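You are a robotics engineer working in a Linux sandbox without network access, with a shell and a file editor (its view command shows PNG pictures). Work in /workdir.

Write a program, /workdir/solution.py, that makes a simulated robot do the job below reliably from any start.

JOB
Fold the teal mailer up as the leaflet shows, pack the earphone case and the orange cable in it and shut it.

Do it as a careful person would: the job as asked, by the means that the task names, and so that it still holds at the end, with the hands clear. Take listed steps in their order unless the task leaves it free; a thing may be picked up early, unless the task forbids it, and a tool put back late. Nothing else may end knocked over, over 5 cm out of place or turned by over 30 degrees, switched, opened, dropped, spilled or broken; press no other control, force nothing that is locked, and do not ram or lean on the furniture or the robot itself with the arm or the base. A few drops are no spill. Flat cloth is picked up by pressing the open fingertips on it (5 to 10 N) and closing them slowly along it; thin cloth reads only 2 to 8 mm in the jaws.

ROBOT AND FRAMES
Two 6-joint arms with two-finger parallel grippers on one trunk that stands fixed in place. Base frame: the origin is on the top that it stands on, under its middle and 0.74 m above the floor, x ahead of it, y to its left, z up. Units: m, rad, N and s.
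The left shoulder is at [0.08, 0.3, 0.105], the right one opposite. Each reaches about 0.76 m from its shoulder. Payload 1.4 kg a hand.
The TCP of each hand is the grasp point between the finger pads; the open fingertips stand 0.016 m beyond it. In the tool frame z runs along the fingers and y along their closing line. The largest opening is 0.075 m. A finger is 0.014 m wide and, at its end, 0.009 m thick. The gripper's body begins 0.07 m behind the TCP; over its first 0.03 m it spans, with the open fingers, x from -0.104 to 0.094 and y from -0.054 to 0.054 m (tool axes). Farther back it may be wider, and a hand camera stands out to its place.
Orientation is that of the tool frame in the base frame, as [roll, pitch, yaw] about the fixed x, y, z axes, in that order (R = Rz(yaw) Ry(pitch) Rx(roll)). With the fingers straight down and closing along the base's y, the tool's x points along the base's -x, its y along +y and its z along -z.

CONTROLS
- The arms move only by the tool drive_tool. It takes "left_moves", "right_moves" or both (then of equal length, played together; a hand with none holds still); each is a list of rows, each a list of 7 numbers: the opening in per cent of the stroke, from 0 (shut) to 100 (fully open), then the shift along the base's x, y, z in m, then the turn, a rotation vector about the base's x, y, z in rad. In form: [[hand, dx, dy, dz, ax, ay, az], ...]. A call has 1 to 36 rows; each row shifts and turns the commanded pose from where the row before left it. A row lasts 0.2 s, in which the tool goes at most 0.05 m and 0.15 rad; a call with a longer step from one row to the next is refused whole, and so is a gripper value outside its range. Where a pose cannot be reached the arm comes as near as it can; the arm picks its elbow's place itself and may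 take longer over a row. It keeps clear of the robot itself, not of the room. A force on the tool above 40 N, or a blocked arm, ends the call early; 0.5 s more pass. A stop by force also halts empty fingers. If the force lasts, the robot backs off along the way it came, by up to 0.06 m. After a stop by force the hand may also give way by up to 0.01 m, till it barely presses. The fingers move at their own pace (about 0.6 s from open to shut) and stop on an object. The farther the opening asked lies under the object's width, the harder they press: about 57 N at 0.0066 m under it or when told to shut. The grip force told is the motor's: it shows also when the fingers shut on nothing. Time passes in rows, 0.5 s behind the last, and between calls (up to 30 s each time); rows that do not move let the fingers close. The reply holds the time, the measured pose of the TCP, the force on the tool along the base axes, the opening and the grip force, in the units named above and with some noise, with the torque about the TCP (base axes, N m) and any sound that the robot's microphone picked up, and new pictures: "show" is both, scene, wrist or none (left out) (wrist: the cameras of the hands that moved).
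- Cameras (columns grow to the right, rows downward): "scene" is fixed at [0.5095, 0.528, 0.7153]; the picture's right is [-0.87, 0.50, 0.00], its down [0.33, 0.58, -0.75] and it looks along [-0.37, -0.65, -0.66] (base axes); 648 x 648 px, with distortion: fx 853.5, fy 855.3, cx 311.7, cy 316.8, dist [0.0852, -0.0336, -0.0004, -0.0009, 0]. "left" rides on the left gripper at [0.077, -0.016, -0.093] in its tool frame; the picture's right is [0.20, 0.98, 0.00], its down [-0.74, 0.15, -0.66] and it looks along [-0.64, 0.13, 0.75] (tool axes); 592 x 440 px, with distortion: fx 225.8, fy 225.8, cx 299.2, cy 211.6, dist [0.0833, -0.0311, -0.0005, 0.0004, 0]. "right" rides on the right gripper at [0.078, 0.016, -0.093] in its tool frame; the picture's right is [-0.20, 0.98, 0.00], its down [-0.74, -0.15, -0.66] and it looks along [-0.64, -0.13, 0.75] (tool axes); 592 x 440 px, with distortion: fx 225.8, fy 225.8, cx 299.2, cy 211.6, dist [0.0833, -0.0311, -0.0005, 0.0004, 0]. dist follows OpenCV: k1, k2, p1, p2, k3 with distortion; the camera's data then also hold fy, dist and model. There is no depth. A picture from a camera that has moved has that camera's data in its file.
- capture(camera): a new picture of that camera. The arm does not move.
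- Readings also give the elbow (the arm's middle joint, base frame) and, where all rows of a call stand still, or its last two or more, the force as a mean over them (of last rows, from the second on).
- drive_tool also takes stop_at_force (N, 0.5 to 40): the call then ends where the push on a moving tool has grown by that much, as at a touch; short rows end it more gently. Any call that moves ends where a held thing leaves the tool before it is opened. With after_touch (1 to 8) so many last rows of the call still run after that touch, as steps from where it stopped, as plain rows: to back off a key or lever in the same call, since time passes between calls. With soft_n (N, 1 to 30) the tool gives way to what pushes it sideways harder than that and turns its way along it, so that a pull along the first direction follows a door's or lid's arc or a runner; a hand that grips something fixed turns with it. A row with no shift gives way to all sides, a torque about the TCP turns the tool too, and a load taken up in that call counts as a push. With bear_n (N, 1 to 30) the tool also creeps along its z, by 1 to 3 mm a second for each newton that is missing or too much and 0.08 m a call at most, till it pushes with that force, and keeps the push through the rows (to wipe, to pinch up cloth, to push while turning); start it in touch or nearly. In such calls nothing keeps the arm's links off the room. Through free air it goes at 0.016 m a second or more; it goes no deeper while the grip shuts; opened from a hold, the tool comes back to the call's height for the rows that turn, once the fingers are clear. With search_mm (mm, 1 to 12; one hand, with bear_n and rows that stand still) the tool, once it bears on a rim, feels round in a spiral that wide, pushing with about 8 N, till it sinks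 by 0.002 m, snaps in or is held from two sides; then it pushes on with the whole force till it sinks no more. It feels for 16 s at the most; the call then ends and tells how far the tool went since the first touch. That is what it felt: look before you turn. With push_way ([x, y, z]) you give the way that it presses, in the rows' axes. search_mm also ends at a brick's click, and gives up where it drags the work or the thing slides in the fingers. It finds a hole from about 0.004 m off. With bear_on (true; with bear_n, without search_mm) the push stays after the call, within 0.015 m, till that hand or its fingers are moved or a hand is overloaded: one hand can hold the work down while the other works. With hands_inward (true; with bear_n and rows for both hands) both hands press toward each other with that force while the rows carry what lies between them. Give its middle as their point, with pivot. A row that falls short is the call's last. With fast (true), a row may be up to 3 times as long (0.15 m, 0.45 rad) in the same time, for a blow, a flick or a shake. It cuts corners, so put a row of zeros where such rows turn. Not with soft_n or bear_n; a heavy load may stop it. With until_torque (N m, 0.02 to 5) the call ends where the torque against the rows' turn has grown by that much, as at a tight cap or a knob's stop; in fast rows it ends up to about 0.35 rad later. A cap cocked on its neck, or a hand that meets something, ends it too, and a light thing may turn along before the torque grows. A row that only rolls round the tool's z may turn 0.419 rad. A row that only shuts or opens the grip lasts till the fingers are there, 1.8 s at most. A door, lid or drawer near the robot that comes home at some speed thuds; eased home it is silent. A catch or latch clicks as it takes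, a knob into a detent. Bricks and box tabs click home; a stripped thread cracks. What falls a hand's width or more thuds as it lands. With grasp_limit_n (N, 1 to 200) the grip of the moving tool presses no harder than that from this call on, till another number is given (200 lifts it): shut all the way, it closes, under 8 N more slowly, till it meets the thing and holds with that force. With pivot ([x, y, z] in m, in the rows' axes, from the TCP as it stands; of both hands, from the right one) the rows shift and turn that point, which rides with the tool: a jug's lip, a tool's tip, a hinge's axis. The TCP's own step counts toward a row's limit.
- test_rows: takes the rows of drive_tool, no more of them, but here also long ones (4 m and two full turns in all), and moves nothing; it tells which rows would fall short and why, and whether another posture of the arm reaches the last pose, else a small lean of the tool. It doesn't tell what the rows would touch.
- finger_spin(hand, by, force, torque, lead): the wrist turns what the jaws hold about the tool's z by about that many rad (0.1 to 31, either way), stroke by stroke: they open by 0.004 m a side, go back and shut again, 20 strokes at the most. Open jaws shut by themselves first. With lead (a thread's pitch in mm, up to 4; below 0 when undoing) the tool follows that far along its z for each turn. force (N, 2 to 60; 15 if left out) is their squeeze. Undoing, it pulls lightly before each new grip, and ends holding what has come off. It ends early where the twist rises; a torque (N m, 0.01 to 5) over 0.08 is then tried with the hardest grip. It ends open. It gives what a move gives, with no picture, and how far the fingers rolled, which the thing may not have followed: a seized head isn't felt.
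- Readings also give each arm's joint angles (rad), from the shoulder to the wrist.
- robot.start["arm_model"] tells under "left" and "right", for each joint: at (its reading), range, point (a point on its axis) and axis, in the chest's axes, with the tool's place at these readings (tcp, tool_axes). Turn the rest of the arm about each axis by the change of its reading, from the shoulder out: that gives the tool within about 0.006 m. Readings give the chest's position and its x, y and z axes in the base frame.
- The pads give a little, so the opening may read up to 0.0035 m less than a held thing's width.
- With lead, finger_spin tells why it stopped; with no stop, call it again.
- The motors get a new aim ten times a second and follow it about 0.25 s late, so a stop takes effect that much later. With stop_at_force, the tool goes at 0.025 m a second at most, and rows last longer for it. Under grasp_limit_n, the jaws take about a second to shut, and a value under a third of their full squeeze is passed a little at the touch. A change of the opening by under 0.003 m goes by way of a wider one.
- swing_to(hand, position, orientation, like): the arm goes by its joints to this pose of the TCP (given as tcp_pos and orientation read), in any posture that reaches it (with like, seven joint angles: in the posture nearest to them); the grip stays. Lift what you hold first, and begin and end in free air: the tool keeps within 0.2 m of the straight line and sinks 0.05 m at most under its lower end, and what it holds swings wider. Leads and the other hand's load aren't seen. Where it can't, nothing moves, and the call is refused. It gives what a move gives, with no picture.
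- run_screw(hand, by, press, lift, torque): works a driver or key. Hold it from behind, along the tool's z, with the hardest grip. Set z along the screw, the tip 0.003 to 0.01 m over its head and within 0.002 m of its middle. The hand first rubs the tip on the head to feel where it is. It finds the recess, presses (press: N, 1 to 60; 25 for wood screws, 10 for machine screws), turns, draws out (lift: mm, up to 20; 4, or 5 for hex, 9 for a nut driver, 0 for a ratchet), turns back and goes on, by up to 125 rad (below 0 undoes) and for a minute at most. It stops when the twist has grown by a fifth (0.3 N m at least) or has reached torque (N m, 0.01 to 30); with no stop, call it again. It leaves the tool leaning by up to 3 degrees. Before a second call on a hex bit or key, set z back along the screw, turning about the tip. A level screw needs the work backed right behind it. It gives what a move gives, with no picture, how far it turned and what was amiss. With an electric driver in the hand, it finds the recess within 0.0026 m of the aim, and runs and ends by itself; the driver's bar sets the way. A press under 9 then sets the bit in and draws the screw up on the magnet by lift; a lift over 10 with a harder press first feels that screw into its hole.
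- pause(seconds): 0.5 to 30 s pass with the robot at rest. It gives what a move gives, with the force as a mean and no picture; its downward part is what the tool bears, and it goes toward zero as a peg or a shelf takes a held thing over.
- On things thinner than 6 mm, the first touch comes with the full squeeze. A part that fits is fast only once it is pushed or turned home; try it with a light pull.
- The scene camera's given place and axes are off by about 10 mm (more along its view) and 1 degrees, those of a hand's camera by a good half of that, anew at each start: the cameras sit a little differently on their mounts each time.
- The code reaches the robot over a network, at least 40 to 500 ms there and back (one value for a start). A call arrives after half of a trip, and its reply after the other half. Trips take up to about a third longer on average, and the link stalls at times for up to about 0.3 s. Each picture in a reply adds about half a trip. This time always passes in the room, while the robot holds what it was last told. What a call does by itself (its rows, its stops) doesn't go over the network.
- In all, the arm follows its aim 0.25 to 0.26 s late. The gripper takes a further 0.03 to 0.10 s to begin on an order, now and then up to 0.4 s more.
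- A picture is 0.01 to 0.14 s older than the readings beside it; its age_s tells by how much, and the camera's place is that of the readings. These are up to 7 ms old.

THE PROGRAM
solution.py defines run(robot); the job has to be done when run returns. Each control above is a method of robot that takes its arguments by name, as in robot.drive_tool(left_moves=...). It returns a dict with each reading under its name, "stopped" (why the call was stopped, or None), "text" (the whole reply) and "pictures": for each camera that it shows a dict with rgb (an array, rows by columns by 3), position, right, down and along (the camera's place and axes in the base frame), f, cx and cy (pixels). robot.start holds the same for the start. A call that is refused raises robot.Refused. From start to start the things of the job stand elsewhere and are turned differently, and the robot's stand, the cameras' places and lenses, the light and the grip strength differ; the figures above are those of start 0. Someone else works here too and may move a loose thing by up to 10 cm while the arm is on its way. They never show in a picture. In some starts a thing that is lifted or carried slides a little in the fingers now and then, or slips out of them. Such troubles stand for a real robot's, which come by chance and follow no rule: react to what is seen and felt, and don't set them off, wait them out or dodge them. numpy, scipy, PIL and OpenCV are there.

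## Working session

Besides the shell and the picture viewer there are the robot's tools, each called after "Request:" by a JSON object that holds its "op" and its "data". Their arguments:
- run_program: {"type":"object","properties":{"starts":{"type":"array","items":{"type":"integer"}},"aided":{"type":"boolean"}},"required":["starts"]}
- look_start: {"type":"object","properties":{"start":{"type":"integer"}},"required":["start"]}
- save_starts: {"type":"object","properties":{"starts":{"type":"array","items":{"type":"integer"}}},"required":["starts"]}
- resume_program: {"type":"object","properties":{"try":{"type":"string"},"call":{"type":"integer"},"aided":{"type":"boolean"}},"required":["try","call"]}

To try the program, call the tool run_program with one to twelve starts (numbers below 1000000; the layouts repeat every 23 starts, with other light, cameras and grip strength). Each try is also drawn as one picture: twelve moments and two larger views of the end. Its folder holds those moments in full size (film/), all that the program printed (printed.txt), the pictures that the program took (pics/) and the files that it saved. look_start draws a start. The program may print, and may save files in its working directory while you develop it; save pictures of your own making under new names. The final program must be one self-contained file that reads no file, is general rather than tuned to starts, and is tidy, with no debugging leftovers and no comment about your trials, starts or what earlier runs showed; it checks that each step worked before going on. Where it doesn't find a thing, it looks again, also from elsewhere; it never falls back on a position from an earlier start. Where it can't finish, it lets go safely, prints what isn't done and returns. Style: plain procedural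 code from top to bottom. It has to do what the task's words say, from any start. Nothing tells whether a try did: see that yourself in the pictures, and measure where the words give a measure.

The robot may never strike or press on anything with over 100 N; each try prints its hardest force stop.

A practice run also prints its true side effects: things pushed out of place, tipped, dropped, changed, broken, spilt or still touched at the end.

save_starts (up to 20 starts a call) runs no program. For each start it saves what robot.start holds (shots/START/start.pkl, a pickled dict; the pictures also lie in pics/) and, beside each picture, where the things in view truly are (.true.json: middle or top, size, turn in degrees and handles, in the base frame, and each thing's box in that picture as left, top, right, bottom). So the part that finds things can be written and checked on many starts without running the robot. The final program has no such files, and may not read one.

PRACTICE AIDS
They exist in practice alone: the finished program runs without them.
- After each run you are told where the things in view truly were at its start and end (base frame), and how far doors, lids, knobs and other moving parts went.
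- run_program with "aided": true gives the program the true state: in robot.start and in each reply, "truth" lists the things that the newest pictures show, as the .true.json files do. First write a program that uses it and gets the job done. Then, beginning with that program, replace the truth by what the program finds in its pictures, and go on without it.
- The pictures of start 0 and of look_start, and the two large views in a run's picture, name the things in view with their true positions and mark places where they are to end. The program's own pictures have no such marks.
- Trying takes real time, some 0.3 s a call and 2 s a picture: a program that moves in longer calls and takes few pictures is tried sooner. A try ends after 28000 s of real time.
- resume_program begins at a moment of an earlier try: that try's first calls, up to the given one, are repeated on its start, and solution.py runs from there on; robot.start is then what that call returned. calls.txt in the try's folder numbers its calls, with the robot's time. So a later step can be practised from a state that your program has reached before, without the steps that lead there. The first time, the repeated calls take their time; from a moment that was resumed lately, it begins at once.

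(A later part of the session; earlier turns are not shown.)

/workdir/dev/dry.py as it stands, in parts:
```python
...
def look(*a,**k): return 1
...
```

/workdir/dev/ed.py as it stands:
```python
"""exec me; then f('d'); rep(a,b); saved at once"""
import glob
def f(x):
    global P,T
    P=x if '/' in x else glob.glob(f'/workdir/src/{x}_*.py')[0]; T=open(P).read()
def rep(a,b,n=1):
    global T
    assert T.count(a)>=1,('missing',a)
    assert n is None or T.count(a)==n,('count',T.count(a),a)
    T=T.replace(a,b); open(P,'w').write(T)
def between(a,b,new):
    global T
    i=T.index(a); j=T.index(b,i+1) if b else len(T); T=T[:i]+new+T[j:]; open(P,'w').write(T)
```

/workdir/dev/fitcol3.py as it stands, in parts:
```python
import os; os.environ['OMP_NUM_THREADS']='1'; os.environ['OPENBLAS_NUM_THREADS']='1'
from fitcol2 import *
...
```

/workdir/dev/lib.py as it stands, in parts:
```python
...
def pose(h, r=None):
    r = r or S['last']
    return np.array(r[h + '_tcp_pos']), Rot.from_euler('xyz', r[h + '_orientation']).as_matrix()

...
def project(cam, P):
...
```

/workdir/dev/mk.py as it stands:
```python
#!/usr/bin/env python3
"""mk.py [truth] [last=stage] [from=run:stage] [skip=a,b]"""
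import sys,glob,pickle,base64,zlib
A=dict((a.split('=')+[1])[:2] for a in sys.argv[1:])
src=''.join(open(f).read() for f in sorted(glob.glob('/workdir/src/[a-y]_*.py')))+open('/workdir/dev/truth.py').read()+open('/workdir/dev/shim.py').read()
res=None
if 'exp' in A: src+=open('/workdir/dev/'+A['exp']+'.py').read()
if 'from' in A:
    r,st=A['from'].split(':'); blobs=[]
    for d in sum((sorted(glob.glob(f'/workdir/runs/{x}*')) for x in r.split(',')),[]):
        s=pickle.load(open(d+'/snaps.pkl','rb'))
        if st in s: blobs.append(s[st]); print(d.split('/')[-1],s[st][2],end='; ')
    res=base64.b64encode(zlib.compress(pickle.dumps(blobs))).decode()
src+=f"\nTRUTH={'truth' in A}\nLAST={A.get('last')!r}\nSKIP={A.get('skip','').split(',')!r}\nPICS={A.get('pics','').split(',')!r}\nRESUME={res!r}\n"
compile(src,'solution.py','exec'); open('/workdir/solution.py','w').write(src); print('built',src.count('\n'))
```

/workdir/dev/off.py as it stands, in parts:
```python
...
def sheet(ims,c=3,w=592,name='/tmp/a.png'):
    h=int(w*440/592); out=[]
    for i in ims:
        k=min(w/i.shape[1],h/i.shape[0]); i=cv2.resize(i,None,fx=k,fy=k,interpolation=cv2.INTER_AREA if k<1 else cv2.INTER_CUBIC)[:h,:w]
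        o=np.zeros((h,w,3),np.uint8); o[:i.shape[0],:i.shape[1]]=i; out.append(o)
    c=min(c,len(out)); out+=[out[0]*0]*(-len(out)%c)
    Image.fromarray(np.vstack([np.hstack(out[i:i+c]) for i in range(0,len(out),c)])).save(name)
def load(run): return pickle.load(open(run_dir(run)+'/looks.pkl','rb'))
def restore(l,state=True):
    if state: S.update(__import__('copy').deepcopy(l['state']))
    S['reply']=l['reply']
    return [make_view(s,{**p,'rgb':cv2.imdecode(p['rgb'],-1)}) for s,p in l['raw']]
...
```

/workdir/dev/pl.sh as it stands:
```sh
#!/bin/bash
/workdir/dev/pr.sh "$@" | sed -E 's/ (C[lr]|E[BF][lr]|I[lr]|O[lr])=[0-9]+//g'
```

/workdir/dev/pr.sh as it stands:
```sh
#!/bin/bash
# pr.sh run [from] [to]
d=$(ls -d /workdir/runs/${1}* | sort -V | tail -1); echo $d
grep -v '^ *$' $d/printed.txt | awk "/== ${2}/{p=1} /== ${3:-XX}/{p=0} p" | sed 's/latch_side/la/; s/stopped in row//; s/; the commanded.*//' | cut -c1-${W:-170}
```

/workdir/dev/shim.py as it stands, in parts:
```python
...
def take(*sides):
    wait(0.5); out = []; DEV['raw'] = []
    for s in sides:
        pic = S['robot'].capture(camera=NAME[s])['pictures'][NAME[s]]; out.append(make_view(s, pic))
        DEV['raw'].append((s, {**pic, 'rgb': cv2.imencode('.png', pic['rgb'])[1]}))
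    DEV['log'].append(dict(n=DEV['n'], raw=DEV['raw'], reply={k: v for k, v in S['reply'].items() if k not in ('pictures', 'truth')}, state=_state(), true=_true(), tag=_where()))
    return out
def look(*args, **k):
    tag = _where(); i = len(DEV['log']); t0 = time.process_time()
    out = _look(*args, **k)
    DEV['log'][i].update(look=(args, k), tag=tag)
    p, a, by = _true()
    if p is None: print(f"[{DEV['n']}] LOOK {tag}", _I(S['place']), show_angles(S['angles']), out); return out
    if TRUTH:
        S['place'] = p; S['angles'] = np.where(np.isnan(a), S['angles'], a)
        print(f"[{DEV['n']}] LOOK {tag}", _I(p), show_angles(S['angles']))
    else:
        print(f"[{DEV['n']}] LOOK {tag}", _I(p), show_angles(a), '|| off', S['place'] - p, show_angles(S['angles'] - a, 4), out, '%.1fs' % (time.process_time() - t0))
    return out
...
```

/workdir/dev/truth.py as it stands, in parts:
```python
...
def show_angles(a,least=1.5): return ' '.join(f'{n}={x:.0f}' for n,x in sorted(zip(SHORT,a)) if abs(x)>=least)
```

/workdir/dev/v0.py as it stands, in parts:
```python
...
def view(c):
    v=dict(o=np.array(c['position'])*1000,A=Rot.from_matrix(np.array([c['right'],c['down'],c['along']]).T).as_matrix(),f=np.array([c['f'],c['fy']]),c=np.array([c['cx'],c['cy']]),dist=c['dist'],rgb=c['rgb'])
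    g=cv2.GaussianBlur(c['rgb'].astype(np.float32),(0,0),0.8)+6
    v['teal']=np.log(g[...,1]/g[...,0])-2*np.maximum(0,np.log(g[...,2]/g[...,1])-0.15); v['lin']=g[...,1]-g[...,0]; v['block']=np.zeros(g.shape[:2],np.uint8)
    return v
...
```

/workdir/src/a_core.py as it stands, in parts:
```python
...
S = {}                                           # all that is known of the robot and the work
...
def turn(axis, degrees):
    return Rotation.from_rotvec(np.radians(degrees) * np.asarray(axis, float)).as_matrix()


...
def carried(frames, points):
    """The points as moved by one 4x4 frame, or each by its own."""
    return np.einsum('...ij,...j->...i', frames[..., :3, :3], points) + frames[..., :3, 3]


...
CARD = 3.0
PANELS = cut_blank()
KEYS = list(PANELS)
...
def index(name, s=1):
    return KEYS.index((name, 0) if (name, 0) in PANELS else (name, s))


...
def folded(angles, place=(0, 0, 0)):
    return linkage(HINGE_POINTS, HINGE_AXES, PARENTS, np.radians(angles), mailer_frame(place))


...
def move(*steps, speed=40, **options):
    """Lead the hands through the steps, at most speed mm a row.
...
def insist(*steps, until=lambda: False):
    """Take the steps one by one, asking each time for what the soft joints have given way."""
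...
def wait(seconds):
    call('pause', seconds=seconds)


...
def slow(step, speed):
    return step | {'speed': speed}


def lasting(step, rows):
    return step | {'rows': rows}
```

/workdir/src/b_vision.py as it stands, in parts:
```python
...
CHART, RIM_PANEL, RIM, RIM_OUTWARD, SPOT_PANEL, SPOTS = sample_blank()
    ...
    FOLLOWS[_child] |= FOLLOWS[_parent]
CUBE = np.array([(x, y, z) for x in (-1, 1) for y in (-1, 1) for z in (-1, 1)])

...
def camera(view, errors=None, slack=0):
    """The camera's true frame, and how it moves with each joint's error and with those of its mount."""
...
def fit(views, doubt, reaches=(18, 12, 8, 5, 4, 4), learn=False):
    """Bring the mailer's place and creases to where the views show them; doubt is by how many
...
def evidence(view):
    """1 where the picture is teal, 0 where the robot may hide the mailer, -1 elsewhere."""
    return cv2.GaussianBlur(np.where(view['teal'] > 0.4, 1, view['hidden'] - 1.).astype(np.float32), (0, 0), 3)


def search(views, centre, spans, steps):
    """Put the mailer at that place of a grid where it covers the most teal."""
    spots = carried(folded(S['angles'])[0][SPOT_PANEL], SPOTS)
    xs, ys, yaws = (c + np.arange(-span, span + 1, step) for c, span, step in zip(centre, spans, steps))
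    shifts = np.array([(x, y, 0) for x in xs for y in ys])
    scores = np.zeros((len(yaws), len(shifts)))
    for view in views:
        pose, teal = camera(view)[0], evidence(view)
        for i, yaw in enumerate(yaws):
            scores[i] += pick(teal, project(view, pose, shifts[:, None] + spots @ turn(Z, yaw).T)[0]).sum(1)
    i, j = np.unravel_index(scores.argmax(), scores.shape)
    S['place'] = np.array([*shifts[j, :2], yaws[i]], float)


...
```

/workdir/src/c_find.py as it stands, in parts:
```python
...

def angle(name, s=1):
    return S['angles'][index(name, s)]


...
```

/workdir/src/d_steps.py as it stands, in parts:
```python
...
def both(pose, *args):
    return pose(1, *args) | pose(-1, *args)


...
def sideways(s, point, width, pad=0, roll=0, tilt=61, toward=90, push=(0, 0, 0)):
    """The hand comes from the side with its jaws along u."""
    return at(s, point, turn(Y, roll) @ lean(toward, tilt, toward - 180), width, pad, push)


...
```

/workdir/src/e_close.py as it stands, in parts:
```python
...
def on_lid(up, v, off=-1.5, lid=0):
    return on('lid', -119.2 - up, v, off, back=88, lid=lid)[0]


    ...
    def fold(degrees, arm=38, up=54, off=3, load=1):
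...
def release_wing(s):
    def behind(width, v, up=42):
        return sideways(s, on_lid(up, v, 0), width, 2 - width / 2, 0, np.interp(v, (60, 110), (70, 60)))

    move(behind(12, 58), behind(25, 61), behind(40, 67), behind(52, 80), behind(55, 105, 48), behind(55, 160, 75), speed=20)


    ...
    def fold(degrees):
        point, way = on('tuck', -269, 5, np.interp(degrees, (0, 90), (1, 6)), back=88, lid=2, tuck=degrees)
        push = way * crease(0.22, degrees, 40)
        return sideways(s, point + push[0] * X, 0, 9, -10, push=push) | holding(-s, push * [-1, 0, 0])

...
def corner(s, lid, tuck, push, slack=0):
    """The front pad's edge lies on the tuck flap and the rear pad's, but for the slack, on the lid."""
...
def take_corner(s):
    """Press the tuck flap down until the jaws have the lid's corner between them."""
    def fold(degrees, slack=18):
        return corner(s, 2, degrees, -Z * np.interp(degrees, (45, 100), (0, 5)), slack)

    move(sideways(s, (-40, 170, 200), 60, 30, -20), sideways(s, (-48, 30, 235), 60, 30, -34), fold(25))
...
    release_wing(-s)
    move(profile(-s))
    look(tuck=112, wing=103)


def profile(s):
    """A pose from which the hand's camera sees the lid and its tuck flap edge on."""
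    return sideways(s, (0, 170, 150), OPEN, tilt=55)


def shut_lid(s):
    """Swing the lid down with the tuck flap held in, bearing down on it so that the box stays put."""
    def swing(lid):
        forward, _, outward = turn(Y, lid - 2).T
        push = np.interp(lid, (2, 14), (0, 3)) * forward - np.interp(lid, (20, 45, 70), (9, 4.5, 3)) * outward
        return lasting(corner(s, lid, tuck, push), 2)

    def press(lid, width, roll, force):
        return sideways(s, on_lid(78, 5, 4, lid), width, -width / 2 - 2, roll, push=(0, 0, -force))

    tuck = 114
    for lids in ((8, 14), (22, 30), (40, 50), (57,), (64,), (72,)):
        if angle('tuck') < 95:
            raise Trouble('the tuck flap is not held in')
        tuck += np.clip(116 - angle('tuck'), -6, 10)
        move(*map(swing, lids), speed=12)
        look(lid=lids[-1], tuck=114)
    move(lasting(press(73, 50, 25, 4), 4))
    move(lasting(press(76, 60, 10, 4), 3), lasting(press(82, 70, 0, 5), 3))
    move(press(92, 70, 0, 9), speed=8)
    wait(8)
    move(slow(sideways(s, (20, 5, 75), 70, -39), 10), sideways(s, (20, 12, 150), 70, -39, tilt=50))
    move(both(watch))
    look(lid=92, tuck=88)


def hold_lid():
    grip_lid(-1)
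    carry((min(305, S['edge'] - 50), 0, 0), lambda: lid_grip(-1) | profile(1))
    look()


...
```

```bash
cd /workdir; cat > /tmp/e.py <<'E'
exec(open('/workdir/dev/ed.py').read())
f('e')
rep('''    insist(*map(fold, (45, 60, 72, 84, 95, 103)), fold(107, 8), fold(111, 3), fold(114, 0))
    move(lasting(corner(s, 2, 114, -7 * Z), 3))
    release_wing(-s)
    move(profile(-s))
''','''    insist(*map(fold, (45, 60, 72, 84, 95, 101)))
    move(lasting(corner(s, 2, 102, -6 * Z, 8), 2), lasting(corner(s, 2, 102, -6 * Z), 3))
    release_wing(-s)
    move(lasting(corner(s, 2, 114, -6 * Z), 4) | profile(-s))
''')
between('def shut_lid(','def hold_lid(','''def shut_lid(s):
    """Swing the lid down with the tuck flap held in, bearing down on it so that the box stays put."""
    def swing(lid):
        forward, _, outward = turn(Y, lid - 2).T
        return lasting(corner(s, lid, 114, forward - np.interp(lid, (15, 45, 70), (5.5, 3, 2)) * outward), 2)

    def press(lid, width, roll, force):
        return sideways(s, on_lid(78, 5, 4, lid), width, -width / 2 - 2, roll, push=(0, 0, -force))

    for lid in (8, 16, 26, 36, 46, 54, 62, 69, 76):
        move(swing(lid), speed=12)
    look(lid=76, tuck=100)
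    move(lasting(press(77, 50, 25, 3), 4))
    move(lasting(press(80, 60, 10, 3), 3), lasting(press(84, 70, 0, 4), 3))
    move(press(92, 70, 0, 8), speed=8)
    wait(8)
    move(slow(sideways(s, (20, 5, 75), 70, -39), 10), sideways(s, (20, 12, 150), 70, -39, tilt=50))
    move(both(watch))
    look(lid=92, tuck=88)


''')
E
python3 /tmp/e.py; python3 dev/dry.py 083 wing2 2>&1 | tail -3; dev/mk.py truth from=083:break
```

```text
== corner 46
== shut 61
ok 89
083_start3 320; built 1327
```

Request:
{"op": "resume_program", "data": {"try": "083_start3", "call": 320, "aided": true}}

```text
start 3: the program ran to its end; ended at 646 s after 54 calls; force stops 0; side effects: none; picture: runs/086_start3/film.png
truly, at the start (base frame, m): teal mailer middle [0.227, -0.077, 0.002], turned 86.0 degrees; earphone case middle [0.152, 0.198, 0.01], turned 94.0 degrees; teal mailer inside top [0.223, -0.077, 0.003], turned 86.0 degrees; orange cable middle [0.21, -0.423, 0.009], turned -168.0 degrees; yellow cloth middle [0.181, -0.615, 0.006]; teal mailer right inner wall middle [0.241, 0.116, 0.002], turned to 0.0 degrees (shut 90.0, open 0.0); teal mailer left inner wall middle [0.213, -0.271, 0.002], turned to 0.0 degrees (shut 90.0, open 0.0); teal mailer right wall top middle [0.239, 0.082, 0.002], turned to 0.0 degrees (shut 90.0, open 0.0); teal mailer right front ear middle [0.322, 0.031, 0.002], turned to -0.0 degrees (shut 90.0, open 0.0); blue towel middle [-0.093, -0.617, 0.01]; teal mailer left wall top middle [0.215, -0.237, 0.002], turned to 0.0 degrees (shut 90.0, open 0.0); teal mailer right outer wall middle [0.236, 0.047, 0.002], turned to -0.0 degrees (shut 90.0, open 0.0); teal mailer left outer wall middle [0.218, -0.202, 0.002],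 turned to -0.0 degrees (shut 90.0, open 0.0); teal mailer left back ear middle [0.132, -0.186, 0.002], turned to 0.0 degrees (shut 90.0, open 0.0); teal mailer left front ear middle [0.305, -0.198, 0.002], turned to -0.0 degrees (shut 90.0, open 0.0); teal mailer right back ear middle [0.149, 0.044, 0.002], turned to 0.0 degrees (shut 90.0, open 0.0)
truly, at the end (base frame, m): teal mailer middle [0.329, 0.016, 0.002], turned 90.0 degrees; teal mailer right wall top middle [0.329, 0.106, 0.065], turned to 85.3 degrees (shut 90.0, open 0.0); teal mailer left wall top middle [0.329, -0.075, 0.065], turned to 86.6 degrees (shut 90.0, open 0.0); teal mailer right outer wall middle [0.329, 0.109, 0.033], turned to 89.5 degrees (shut 90.0, open 0.0); teal mailer right inner wall middle [0.329, 0.102, 0.034], turned to 94.0 degrees (shut 90.0, open 0.0); teal mailer right lid wing middle [0.324, 0.092, 0.04], turned to 103.0 degrees (shut 90.0, open 0.0); teal mailer left outer wall middle [0.33, -0.078, 0.033], turned to 89.5 degrees (shut 90.0, open 0.0); teal mailer right front ear middle [0.364, 0.106, 0.034], turned to 89.6 degrees (shut 90.0, open 0.0); teal mailer left inner wall middle [0.329, -0.071, 0.034], turned to 92.7 degrees (shut 90.0, open 0.0); teal mailer left front ear middle [0.364, -0.074, 0.034], turned to 89.6 degrees (shut 90.0, open 0.0); teal mailer left lid wing middle [0.324, -0.061, 0.04], turned to 103.2 degrees (shut 90.0, open 0.0); teal mailer lid middle [0.325, 0.016, 0.062], turned to 95.0 degrees (shut 90.0, open 0.0); teal mailer back wall middle [0.271, 0.016, 0.033], turned to 87.4 degrees (shut 90.0, open 0.0); teal mailer tuck flap middle [0.381, 0.016, 0.032], turned to 84.0 degrees (shut 90.0, open 0.0); teal mailer front wall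 middle [0.389, 0.016, 0.033], turned to 83.5 degrees (shut 90.0, open 0.0)
truly, parts that move: teal mailer right inner wall turns from 90 (shut) to 0 (open) degrees: 0 at the start, 0 to 94 on the way, 94 at the end; teal mailer left inner wall turns from 90 (shut) to 0 (open) degrees: 0 at the start, 0 to 92.7 on the way, 92.7 at the end; teal mailer right wall top turns from 90 (shut) to 0 (open) degrees: 0 at the start, 0 to 85.4 on the way, 85.3 at the end; teal mailer right front ear turns from 90 (shut) to 0 (open) degrees: -0 at the start, -0 to 89.6 on the way, 89.6 at the end; teal mailer left wall top turns from 90 (shut) to 0 (open) degrees: 0 at the start, 0 to 87 on the way, 86.6 at the end; teal mailer right outer wall turns from 90 (shut) to 0 (open) degrees: -0 at the start, -0 to 89.5 on the way, 89.5 at the end; teal mailer left outer wall turns from 90 (shut) to 0 (open) degrees: -0 at the start, -0 to 89.5 on the way, 89.5 at the end; teal mailer left back ear turns from 90 (shut) to 0 (open) degrees: 0 at the start, 0 to 89.5 on the way, 89.5 at the end
```

```bash
cd /workdir; dev/pl.sh 086 corner | tail -n +8
```

```text
[341] insist:4 l(-53,6,158) e(0,1,-2) w60 | 314,6,1  T=97
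[342] insist:4 l(-53,7,157) e(0,1,0) w61 | 314,5,1  
[343] take_corner:7 l(-48,6,159) e(-4,1,-2) w43 | 312,6,1  T=103
   STOP  3 (left hand): the held thing left the tool
[345] release_wing:4 r(-46,-162,139) e(-4,0,0) w55 | 313,9,3  L=9 T=115 Wr=107
[346] take_corner:9 l(-43,5,149) e(3,1,-6) w41 r(-6,-173,150) e(-1,0,0) w75 | 313,9,3  L=10
[350] LOOK take_corner:10 313,9,3 B=85 F=87 L=10 T=115 Wl=103 Wr=106
== shut 350
[351] shut_lid:10 l(-33,5,148) e(4,0,-6) w40 | 313,9,3  L=16
[352] shut_lid:10 l(-21,7,142) e(3,2,-8) w42 | 312,9,3  B=86 L=20 Wr=105
[353] shut_lid:10 l(-10,6,136) e(0,1,-7) w41 | 312,9,3  L=30
[354] shut_lid:10 l(2,5,127) e(-1,0,-6) w41 | 312,9,3  L=40
[355] shut_lid:10 l(12,6,115) e(-2,1,-6) w41 | 312,9,2  L=50
[356] shut_lid:10 l(18,5,103) e(-5,1,-8) w41 | 310,10,2  L=59
[357] shut_lid:10 l(25,5,92) e(-7,2,-8) w41 | 307,11,2  L=68
[358] shut_lid:10 l(28,6,81) e(-9,2,-8) w41 | 306,11,2  L=75
   STOP  2 (left hand): the held thing left the tool
[360] shut_lid:10 l(38,4,82) e(-5,0,3) w39 | 302,10,2  F=84 L=77 T=101
[364] LOOK shut_lid:11 302,10,2 B=88 F=84 L=77 T=101 Wl=103 Wr=103
[365] shut_lid:12 l(32,5,75) e(-8,0,-3) w50 | 302,10,2 tilt1 L=79
[366] shut_lid:13 l(20,5,69) e(-16,2,-11) w70 | 320,13,0  L=90 T=88 Wr=103
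[367] shut_lid:14 l(21,5,64) e(-16,2,-5) w70 | 321,13,0  L=95 T=84
[369] shut_lid:16 l(31,14,135) e(-4,3,-15) w70 | 325,13,-1  
[370] shut_lid:17 l(-13,163,116) e(-1,1,-9) w75 r(6,-167,124) e(0,1,-1) w75 | 325,13,-1  
[374] LOOK shut_lid:18 325,13,-1 B=87 F=84 L=95 T=84 Wl=103 Wr=103
```

```bash
cd /workdir; python3 - <<'E'
exec(open('/workdir/dev/off.py').read())
for r in sorted(glob.glob('runs/07[4-9]*')+glob.glob('runs/08*')):
    try: L=pickle.load(open(r+'/looks.pkl','rb'))
    except Exception as e: print(r,'none'); continue
    print(r[5:],' '.join(f"{i}:{l['tag']}" for i,l in enumerate(L) if 'look' in l))
E
```

```text
074_start16 11:raise_back:32 12:raise_front:19 13:set_back:20
074_start4 11:raise_back:32 12:raise_front:19 13:set_back:20
074_start9 11:raise_back:32 12:raise_front:19 13:set_back:20
075_start16 11:raise_back:32 12:raise_front:19 13:set_back:20 14:fold_ears:7 15:fold_ears:7 16:nudge_back:13 17:raise_side:15 18:raise_side:20 19:raise_side:27 20:latch_side:24 21:latch_side:27 22:raise_side:15 23:raise_side:20 24:raise_side:27 25:latch_side:24 26:latch_side:27 27:centre:5
075_start4 11:raise_back:32 12:raise_front:19 13:set_back:20 14:fold_ears:7 15:fold_ears:7 16:nudge_back:13 17:raise_side:15 18:raise_side:20 19:raise_side:27 20:latch_side:24 21:latch_side:27 22:raise_side:15 23:raise_side:20 24:raise_side:27 25:latch_side:24 26:latch_side:27 27:centre:5
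075_start9 11:raise_back:32 12:raise_front:19 13:set_back:20 14:fold_ears:7 15:fold_ears:7 16:nudge_back:13 17:raise_side:15 18:raise_side:20 19:raise_side:27 20:latch_side:24 21:latch_side:27 22:raise_side:15 23:raise_side:20 24:raise_side:27 25:latch_side:24 26:latch_side:27 27:centre:5
076_start12 11:raise_back:32 12:raise_front:20 13:set_back:20 14:fold_ears:9 15:fold_ears:9 16:raise_side:15 17:raise_side:20 18:raise_side:27 19:latch_side:23 20:latch_side:27 21:raise_side:15 22:raise_side:20 23:raise_side:27 24:latch_side:23 25:latch_side:27 26:centre:5
076_start16 11:raise_back:32 12:raise_front:20 13:set_back:20 14:fold_ears:9 15:fold_ears:9 16:raise_side:15 17:raise_side:20 18:raise_side:27 19:latch_side:23 20:latch_side:27 21:raise_side:15 22:raise_side:20 23:raise_side:27 24:latch_side:23 25:latch_side:27 26:centre:5
076_start20 11:raise_back:32 12:raise_front:20 13:set_back:20 14:fold_ears:9 15:fold_ears:9 16:raise_side:15 17:raise_side:20 18:raise_side:27 19:latch_side:23 20:latch_side:27 21:raise_side:15 22:raise_side:20 23:raise_side:27 24:latch_side:23 25:latch_side:27 26:centre:5
076_start3 11:raise_back:32 12:raise_front:20 13:set_back:20 14:fold_ears:9 15:fold_ears:9 16:raise_side:15 17:raise_side:20 18:raise_side:27 19:latch_side:23 20:latch_side:27 21:raise_side:15 22:raise_side:20 23:raise_side:27 24:latch_side:23 25:latch_side:27 26:centre:5
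076_start4 11:raise_back:32 12:raise_front:20 13:set_back:20 14:fold_ears:9 15:fold_ears:9 16:raise_side:15 17:raise_side:20 18:raise_side:27 19:latch_side:23 20:latch_side:27 21:raise_side:15 22:raise_side:20 23:raise_side:27 24:latch_side:23 25:latch_side:27 26:centre:5
076_start9 11:raise_back:32 12:raise_front:20 13:set_back:20 14:fold_ears:9 15:fold_ears:9 16:raise_side:15 17:raise_side:20 18:raise_side:27 19:latch_side:23 20:latch_side:27 21:raise_side:15 22:raise_side:20 23:raise_side:27 24:latch_side:23 25:latch_side:27 26:centre:5
077_start16 11:raise_back:32 12:raise_front:20 13:set_back:20 14:fold_ears:9 15:fold_ears:9 16:raise_side:15 17:raise_side:20 18:raise_side:27 21:latch_side:23 22:latch_side:27 23:raise_side:15 24:raise_side:20 25:raise_side:27 28:latch_side:23 29:latch_side:27 30:centre:5
077_start20 11:raise_back:32 12:raise_front:20 13:set_back:20 14:fold_ears:9 15:fold_ears:9 16:raise_side:15 17:raise_side:20 18:raise_side:27
077_start3 11:raise_back:32 12:raise_front:20 13:set_back:20 14:fold_ears:9 15:fold_ears:9 16:raise_side:15 17:raise_side:20 18:raise_side:27 21:latch_side:23 22:latch_side:27 23:raise_side:15 24:raise_side:20 25:raise_side:27 28:latch_side:23 29:latch_side:27 30:centre:5
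077_start9 11:raise_back:32 12:raise_front:20 13:set_back:20 14:fold_ears:9 15:fold_ears:9 16:raise_side:15 17:raise_side:20 18:raise_side:27 21:latch_side:23 22:latch_side:27 23:raise_side:15 24:raise_side:20 25:raise_side:27 28:latch_side:23 29:latch_side:27 30:centre:5
078_start1 10:raise_back:32 11:raise_front:20 12:set_back:20 13:fold_ears:9 14:fold_ears:9 15:raise_side:15 16:raise_side:20 17:raise_side:27 18:latch_side:27 19:latch_side:30 20:raise_side:15 21:raise_side:20 22:raise_side:27 23:latch_side:27 24:latch_side:30 25:centre:5 30:pack:17
078_start12 11:raise_back:32 12:raise_front:20 13:set_back:20 14:fold_ears:9 15:fold_ears:9 16:raise_side:15 17:raise_side:20 18:raise_side:27 19:latch_side:27 20:latch_side:30 21:raise_side:15 22:raise_side:20 23:raise_side:27 24:latch_side:27 25:latch_side:30 26:centre:5
078_start15 10:raise_back:32 11:raise_front:20 12:set_back:20 13:fold_ears:9 14:fold_ears:9 15:raise_side:15 16:raise_side:20 17:raise_side:27 18:latch_side:27 19:latch_side:30 20:raise_side:15 21:raise_side:20 22:raise_side:27 23:latch_side:27 24:latch_side:30 25:centre:5
078_start16 11:raise_back:32 12:raise_front:20 13:set_back:20 14:fold_ears:9 15:fold_ears:9 16:raise_side:15 17:raise_side:20 18:raise_side:27 19:latch_side:27 20:latch_side:30 21:raise_side:15 22:raise_side:20 23:raise_side:27 24:latch_side:27 25:latch_side:30 26:centre:5 31:pack:17
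078_start20 11:raise_back:32 12:raise_front:20 13:set_back:20 14:fold_ears:9 15:fold_ears:9 16:raise_side:15 17:raise_side:20 18:raise_side:27 19:latch_side:27 20:latch_side:30 21:raise_side:15 22:raise_side:20 23:raise_side:27 24:latch_side:27 25:latch_side:30 26:centre:5
078_start3 11:raise_back:32 12:raise_front:20 13:set_back:20 14:fold_ears:9 15:fold_ears:9 16:raise_side:15 17:raise_side:20 18:raise_side:27 19:latch_side:27 20:latch_side:30 21:raise_side:15 22:raise_side:20 23:raise_side:27 24:latch_side:27 25:latch_side:30 26:centre:5
078_start7 
078_start9 11:raise_back:32 12:raise_front:20 13:set_back:20 14:fold_ears:9 15:fold_ears:9 16:raise_side:15 17:raise_side:20 18:raise_side:27 19:latch_side:27 20:latch_side:30 21:raise_side:15 22:raise_side:20 23:raise_side:27 24:latch_side:27 25:latch_side:30 26:centre:5
079_start3 0:latch_side:27 1:latch_side:30 2:raise_side:15 3:raise_side:20 4:raise_side:27 5:latch_side:27 6:latch_side:30 7:centre:5 11:pack:18 19:pack:18 20:fold_wings:2 21:fold_wings:7 22:close_lid:3 23:shut_lid:19
080_start3 0:latch_side:27 1:latch_side:30 2:raise_side:15 3:raise_side:18 4:raise_side:23 5:raise_side:30 6:latch_side:27 7:latch_side:30 8:centre:5 12:pack:18 18:pack:18 19:fold_wings:2 20:fold_wings:7 21:close_lid:3 22:shut_lid:19
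081_start3 0:hold_lid:3 1:hold_lid:5 2:fold_wings:6 3:take_corner:4
082_start3 0:hold_lid:3
083_start3 0:hold_lid:3 1:fold_wings:6 2:take_corner:4 3:shut_lid:14 4:shut_lid:14 5:shut_lid:14 6:shut_lid:18 7:shut_lid:18 8:shut_lid:18 9:shut_lid:18 10:shut_lid:26
084_start3 0:break_tuck:13
085_start3 0:break_tuck:13 1:take_corner:10 2:shut_lid:16 3:shut_lid:16 4:shut_lid:16 5:shut_lid:16
086_start3 0:break_tuck:13 1:take_corner:10 2:shut_lid:11 3:shut_lid:18
```

```bash
cd /workdir; cat >> dev/off.py <<'E'
def true_of(l):
    p,a,by=l['true']; return p,np.where(np.isnan(a),l['state']['angles'],a)
def plain(view):
    im=np.clip(np.dstack(view['rgb'])-6,0,255); return (255*(im/255)**0.6).astype(np.uint8)
def crop(view,im,place,angles,m=25):
    fr=folded(angles,place)[0]; px,d=project(view,camera(view)[0],carried(fr[RIM_PANEL],RIM)); px=px[d>20]
    h,w=view['teal'].shape; k=im.shape[1]/w
    a=np.clip(px.min(0)-m,0,[w-40,h-40]); b=np.clip(px.max(0)+m,a+40,[w,h]); a,b=(k*a).astype(int),(k*b).astype(int)
    return im[a[1]:b[1],a[0]:b[0]]
E
python3 - <<'E'
exec(open('/workdir/dev/off.py').read())
L=load('078_start9'); ims=[]
for i in (11,12,13,14,15,16):
    l=L[i]; v=restore(l); p,a=true_of(l)
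    ims+=[crop(x,plain(x),p,a) for x in v]
sheet(ims,6,320)
E
```

```text
(no output)
```

View /tmp/a.png

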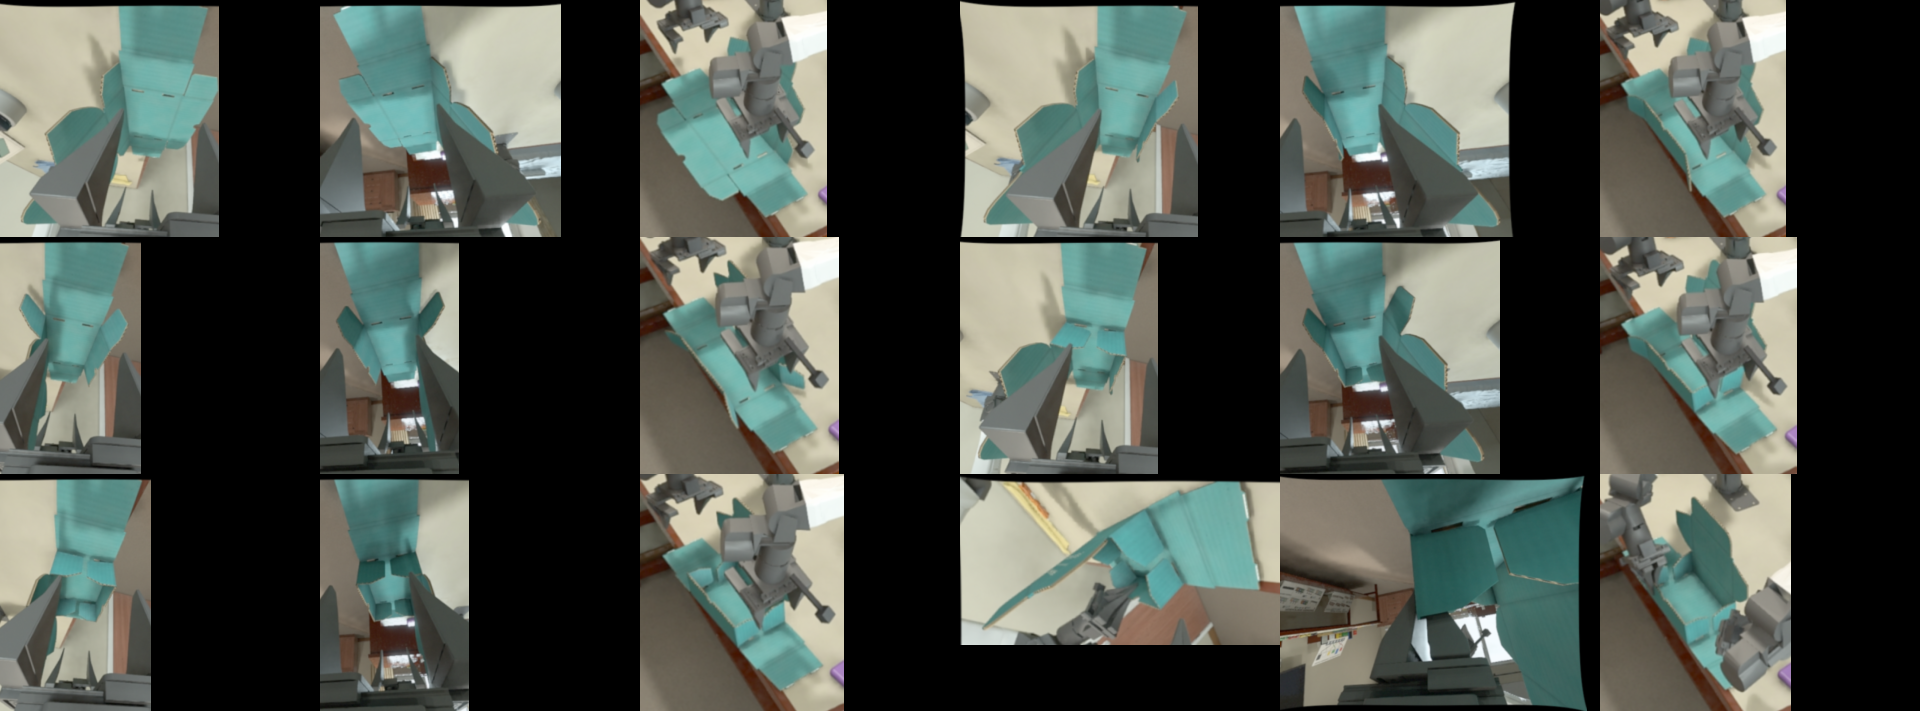

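```bash
cd /workdir; cat > /tmp/e.py <<'E'
exec(open('/workdir/dev/ed.py').read())
f('b')
rep('''def search(views, centre''','''def silhouette(view, pose, frames):
    """The mailer's shape in the picture, at a quarter of its size."""
    shape = np.zeros(np.array(view['teal'].shape) // 4, np.uint8)
    seen = (carried(frames[CORNER_PANEL], CORNERS) - pose[:3, 3]) @ pose[:3, :3] @ view['lens'].T
    for corners in np.split(seen, np.flatnonzero(np.diff(CORNER_PANEL)) + 1):
        if corners[:, 2].min() < 15:
            shares = np.linspace(0, 1, 12)[:, None]
            corners = (corners[:, None] + shares * (np.roll(corners, -1, 0) - corners)[:, None]).reshape(-1, 3)
            corners = corners[corners[:, 2] >= 15]
        if len(corners) > 2:
            cv2.fillPoly(shape, [(4 * (corners[:, :2] / corners[:, 2:] - 1.5)).astype(np.int32)], 1, shift=4)
    return shape


def match(views, starts, doubt):
    """From each start (place and creases), climb to where the mailer's shape covers the teal
    best, and keep the best. Returns the share of the teal that this explains."""
    maps = [cv2.resize(evidence(view), None, fx=0.25, fy=0.25, interpolation=cv2.INTER_AREA) for view in views]
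    maps = [teal / max(teal[teal > 0].sum(), 600) for teal in maps]
    poses = [camera(view)[0] for view in views]
    spread = np.r_[20, 20, 8, doubt]
    loose = np.flatnonzero(spread > 4)

    def worth(x):
        frames = folded(x[3:], x[:3])[0]
        covered = sum((teal * silhouette(view, pose, frames)).sum() for view, pose, teal in zip(views, poses, maps))
        return covered - 0.006 * np.log1p(((x - starts[0])[loose] / spread[loose]) ** 2).sum()

    ends = []
    for x in starts:
        best = worth(x)
        for size in (1.6, 0.8, 0.8, 0.4, 0.4, 0.2):
            for k in loose:
                for step in np.outer([1, -1], size * spread[k] * np.eye(len(x))[k]):
                    while (gain := worth(x + step) - best) > 0:
                        x, best = x + step, best + gain
        ends.append((best, x))
    best, x = max(ends, key=lambda end: end[0])
    S.update(place=x[:3], angles=x[3:])
    return best / (sum(teal[teal > 0].sum() for teal in maps) + 1e-9)


def search(views, centre''')
rep("CUBE = np.array(","CORNERS = np.array([(*corner, CARD / 2) for panel in PANELS.values() for corner in panel[3]])\nCORNER_PANEL = np.repeat(range(len(KEYS)), [len(panel[3]) for panel in PANELS.values()])\nCUBE = np.array(")
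f('c')
between('def look(','def angle(','''def judge(views, side, expected):
    before, angles, doubt = S['angles'], S['angles'].copy(), np.full(len(KEYS), 3.)
    for name, degrees in expected.items():
        for s in [side] if side else [1, -1]:
            angles[index(name.replace('_', ' '), s)], doubt[index(name.replace('_', ' '), s)] = degrees, 15
    doubt[0] = 0
    starts = [np.r_[S['place'], angles]] + [np.r_[S['place'], (before + angles) / 2], np.r_[S['place'], before]] * bool(expected)
    covered = match(views, starts, doubt)
    S['coarse'] = np.r_[S['place'], S['angles']]
    return covered, fit(views, doubt, (12, 8, 5, 4, 4))


def look(side=0, **expected):
    """Look at the mailer from where the hands are. The creases named have been worked on and
    should stand at about these angles."""
    S['views'] = take(1, -1, 0)
    return judge(S['views'], side, expected)


''')
E
python3 /tmp/e.py; cat > dev/ev.py <<'E'
"""ev.py runs(comma) [tagfilter] : score look() on logged looks"""
import os; os.environ['OMP_NUM_THREADS']=os.environ['OPENBLAS_NUM_THREADS']='1'
exec(open('/workdir/dev/off.py').read()); cv2.setNumThreads(1)
import multiprocessing as mp
def one(r):
    out=[]
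    for i,l in enumerate(pickle.load(open(r+'/looks.pkl','rb'))):
        if 'look' not in l or l['true'][0] is None or (len(sys.argv)>2 and not any(t in l['tag'] for t in sys.argv[2].split(','))): continue
        v=restore(l); k=dict(l['look'][1]); t0=time.process_time(); p0=S['place']
        try: res=judge(v,k.pop('side',0),k)
        except Trouble as e: res=(0,0)
        p,a,by=l['true']; e=turn(Z,-p[2])[:2,:2]@(S['place']-p)[:2]
        out.append((l['tag'],r.split('/')[-1].replace('_start','/'),i,np.r_[e,S['place'][2]-p[2]],S['angles']-a,res,time.process_time()-t0,np.hypot(*(p0-p)[:2]),by['teal mailer'].get('tilt',0)))
    return out
runs=sum((sorted(glob.glob(f'/workdir/runs/{x}*')) for x in sys.argv[1].split(',')),[])
with mp.Pool(2) as P: R=sum(P.map(one,runs,1),[])
pickle.dump(R,open('/tmp/ev.pkl','wb'))
for tag in dict.fromkeys(x[0] for x in R):
    g=[x for x in R if x[0]==tag]; E=np.array([x[3] for x in g]); Q=np.array([x[5] for x in g])
    print(f"{tag:16s} n{len(g)} med{np.median(np.abs(E),0)} max{np.abs(E).max(0)} cover {Q[:,0].min():.2f}/{np.median(Q[:,0]):.2f} edge {Q[:,1].min():.2f}/{np.median(Q[:,1]):.2f} {np.mean([x[6] for x in g]):.1f}s")
    for x in g:
        if np.abs(x[3][:2]).max()>3 or abs(x[3][2])>2 or np.nanmax(np.abs(x[4]))>float(os.environ.get('A',15)): print('     ',x[1],x[2],x[3],show_angles(x[4],8),'| %.2f %.2f prior %.0f'%(*x[5],x[7]),'tilt%d'%x[8] if x[8] else '')
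E
time python3 dev/ev.py 078_start9,078_start16,078_start20,078_start3,080,086
```

```text
raise_back:32    n4 med[0.4 0.5 0.2] max[0.9 1.2 0.5] cover 0.92/0.94 edge 0.95/0.97 0.5s
      078/9 11 [ 0.9  1.2 -0.3] F=-179 | 0.94 0.97 prior 11 
      078/16 11 [ 0.4 -0.5  0.1] F=-179 | 0.93 0.95 prior 3 
      078/20 11 [ 0.1  0.5 -0.1] F=-179 | 0.94 0.97 prior 8 
      078/3 11 [ 0.5  0.4 -0.5] F=-179 | 0.92 0.97 prior 4 
raise_front:20   n4 med[0.7 0.3 0.3] max[1.  0.6 0.6] cover 0.88/0.90 edge 0.93/0.93 0.4s
set_back:20      n4 med[0.3 0.1 0. ] max[1.2 0.3 0.9] cover 0.87/0.89 edge 0.91/0.91 0.5s
fold_ears:9      n8 med[0.6 0.4 0.3] max[0.9 1.3 0.7] cover 0.85/0.90 edge 0.89/0.93 0.5s
raise_side:15    n9 med[0.5 0.2 0.3] max[0.7 1.2 0.7] cover 0.88/0.90 edge 0.84/0.86 0.2s
raise_side:20    n8 med[1.1 0.3 0.2] max[1.9 1.3 1.3] cover 0.86/0.89 edge 0.81/0.87 0.5s
raise_side:27    n8 med[0.3 0.5 0.1] max[0.8 0.9 0.4] cover 0.82/0.88 edge 0.81/0.89 0.5s
latch_side:27    n10 med[0.9 0.4 0.4] max[1.6 1.4 0.7] cover 0.77/0.85 edge 0.84/0.88 0.6s
latch_side:30    n10 med[0.9 0.6 0.4] max[1.9 1.2 0.6] cover 0.81/0.88 edge 0.80/0.88 0.4s
      078/16 20 [ 0.1 -0.9  0.6] Il=-15 | 0.88 0.90 prior 0 
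centre:5         n5 med[0.5 0.9 0.5] max[1.2 1.4 0.6] cover 0.82/0.85 edge 0.83/0.87 0.2s
pack:17          n1 med[0.4 1.4 0.2] max[0.4 1.4 0.2] cover 0.80/0.80 edge 0.86/0.86 0.2s
raise_side:18    n1 med[0.1 1.2 0.2] max[0.1 1.2 0.2] cover 0.87/0.87 edge 0.84/0.84 0.4s
raise_side:23    n1 med[0.5 0.6 0.4] max[0.5 0.6 0.4] cover 0.87/0.87 edge 0.81/0.81 0.4s
raise_side:30    n1 med[0.  0.3 0.4] max[0.  0.3 0.4] cover 0.82/0.82 edge 0.83/0.83 0.5s
pack:18          n2 med[0.2 0.7 0.5] max[0.2 0.9 0.6] cover 0.73/0.76 edge 0.89/0.90 0.1s
fold_wings:2     n1 med[1.4 1.2 0.7] max[1.4 1.2 0.7] cover 0.73/0.73 edge 0.90/0.90 0.1s
fold_wings:7     n1 med[2.  2.8 0. ] max[2.  2.8 0. ] cover 0.81/0.81 edge 0.86/0.86 0.4s
      080/3 20 [-2.  -2.8 -0. ] Wr=-18 | 0.81 0.86 prior 6 
close_lid:3      n1 med[0.5 1.4 0.6] max[0.5 1.4 0.6] cover 0.70/0.70 edge 0.70/0.70 0.2s
      080/3 21 [-0.5 -1.4  0.6] Wr=69 | 0.70 0.70 prior 11 
shut_lid:19      n1 med[13.7 17.9 56.6] max[13.7 17.9 56.6] cover -4.56/-4.56 edge 0.00/0.00 0.4s
      080/3 22 [-13.7 -17.9  56.6]  | -4.56 0.00 prior 36 
break_tuck:13    n1 med[1.4 2.3 0.5] max[1.4 2.3 0.5] cover 0.81/0.81 edge 0.77/0.77 0.3s
take_corner:10   n1 med[2.4 1.9 0.7] max[2.4 1.9 0.7] cover 0.73/0.73 edge 0.88/0.88 0.4s
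shut_lid:11      n1 med[1.2 0.6 0.6] max[1.2 0.6 0.6] cover 0.84/0.84 edge 0.86/0.86 0.3s
shut_lid:18      n1 med[0.2 1.5 0.2] max[0.2 1.5 0.2] cover 0.79/0.79 edge 0.91/0.91 0.4s
real	0m24.888s
user	0m41.970s
sys	0m2.700s
```

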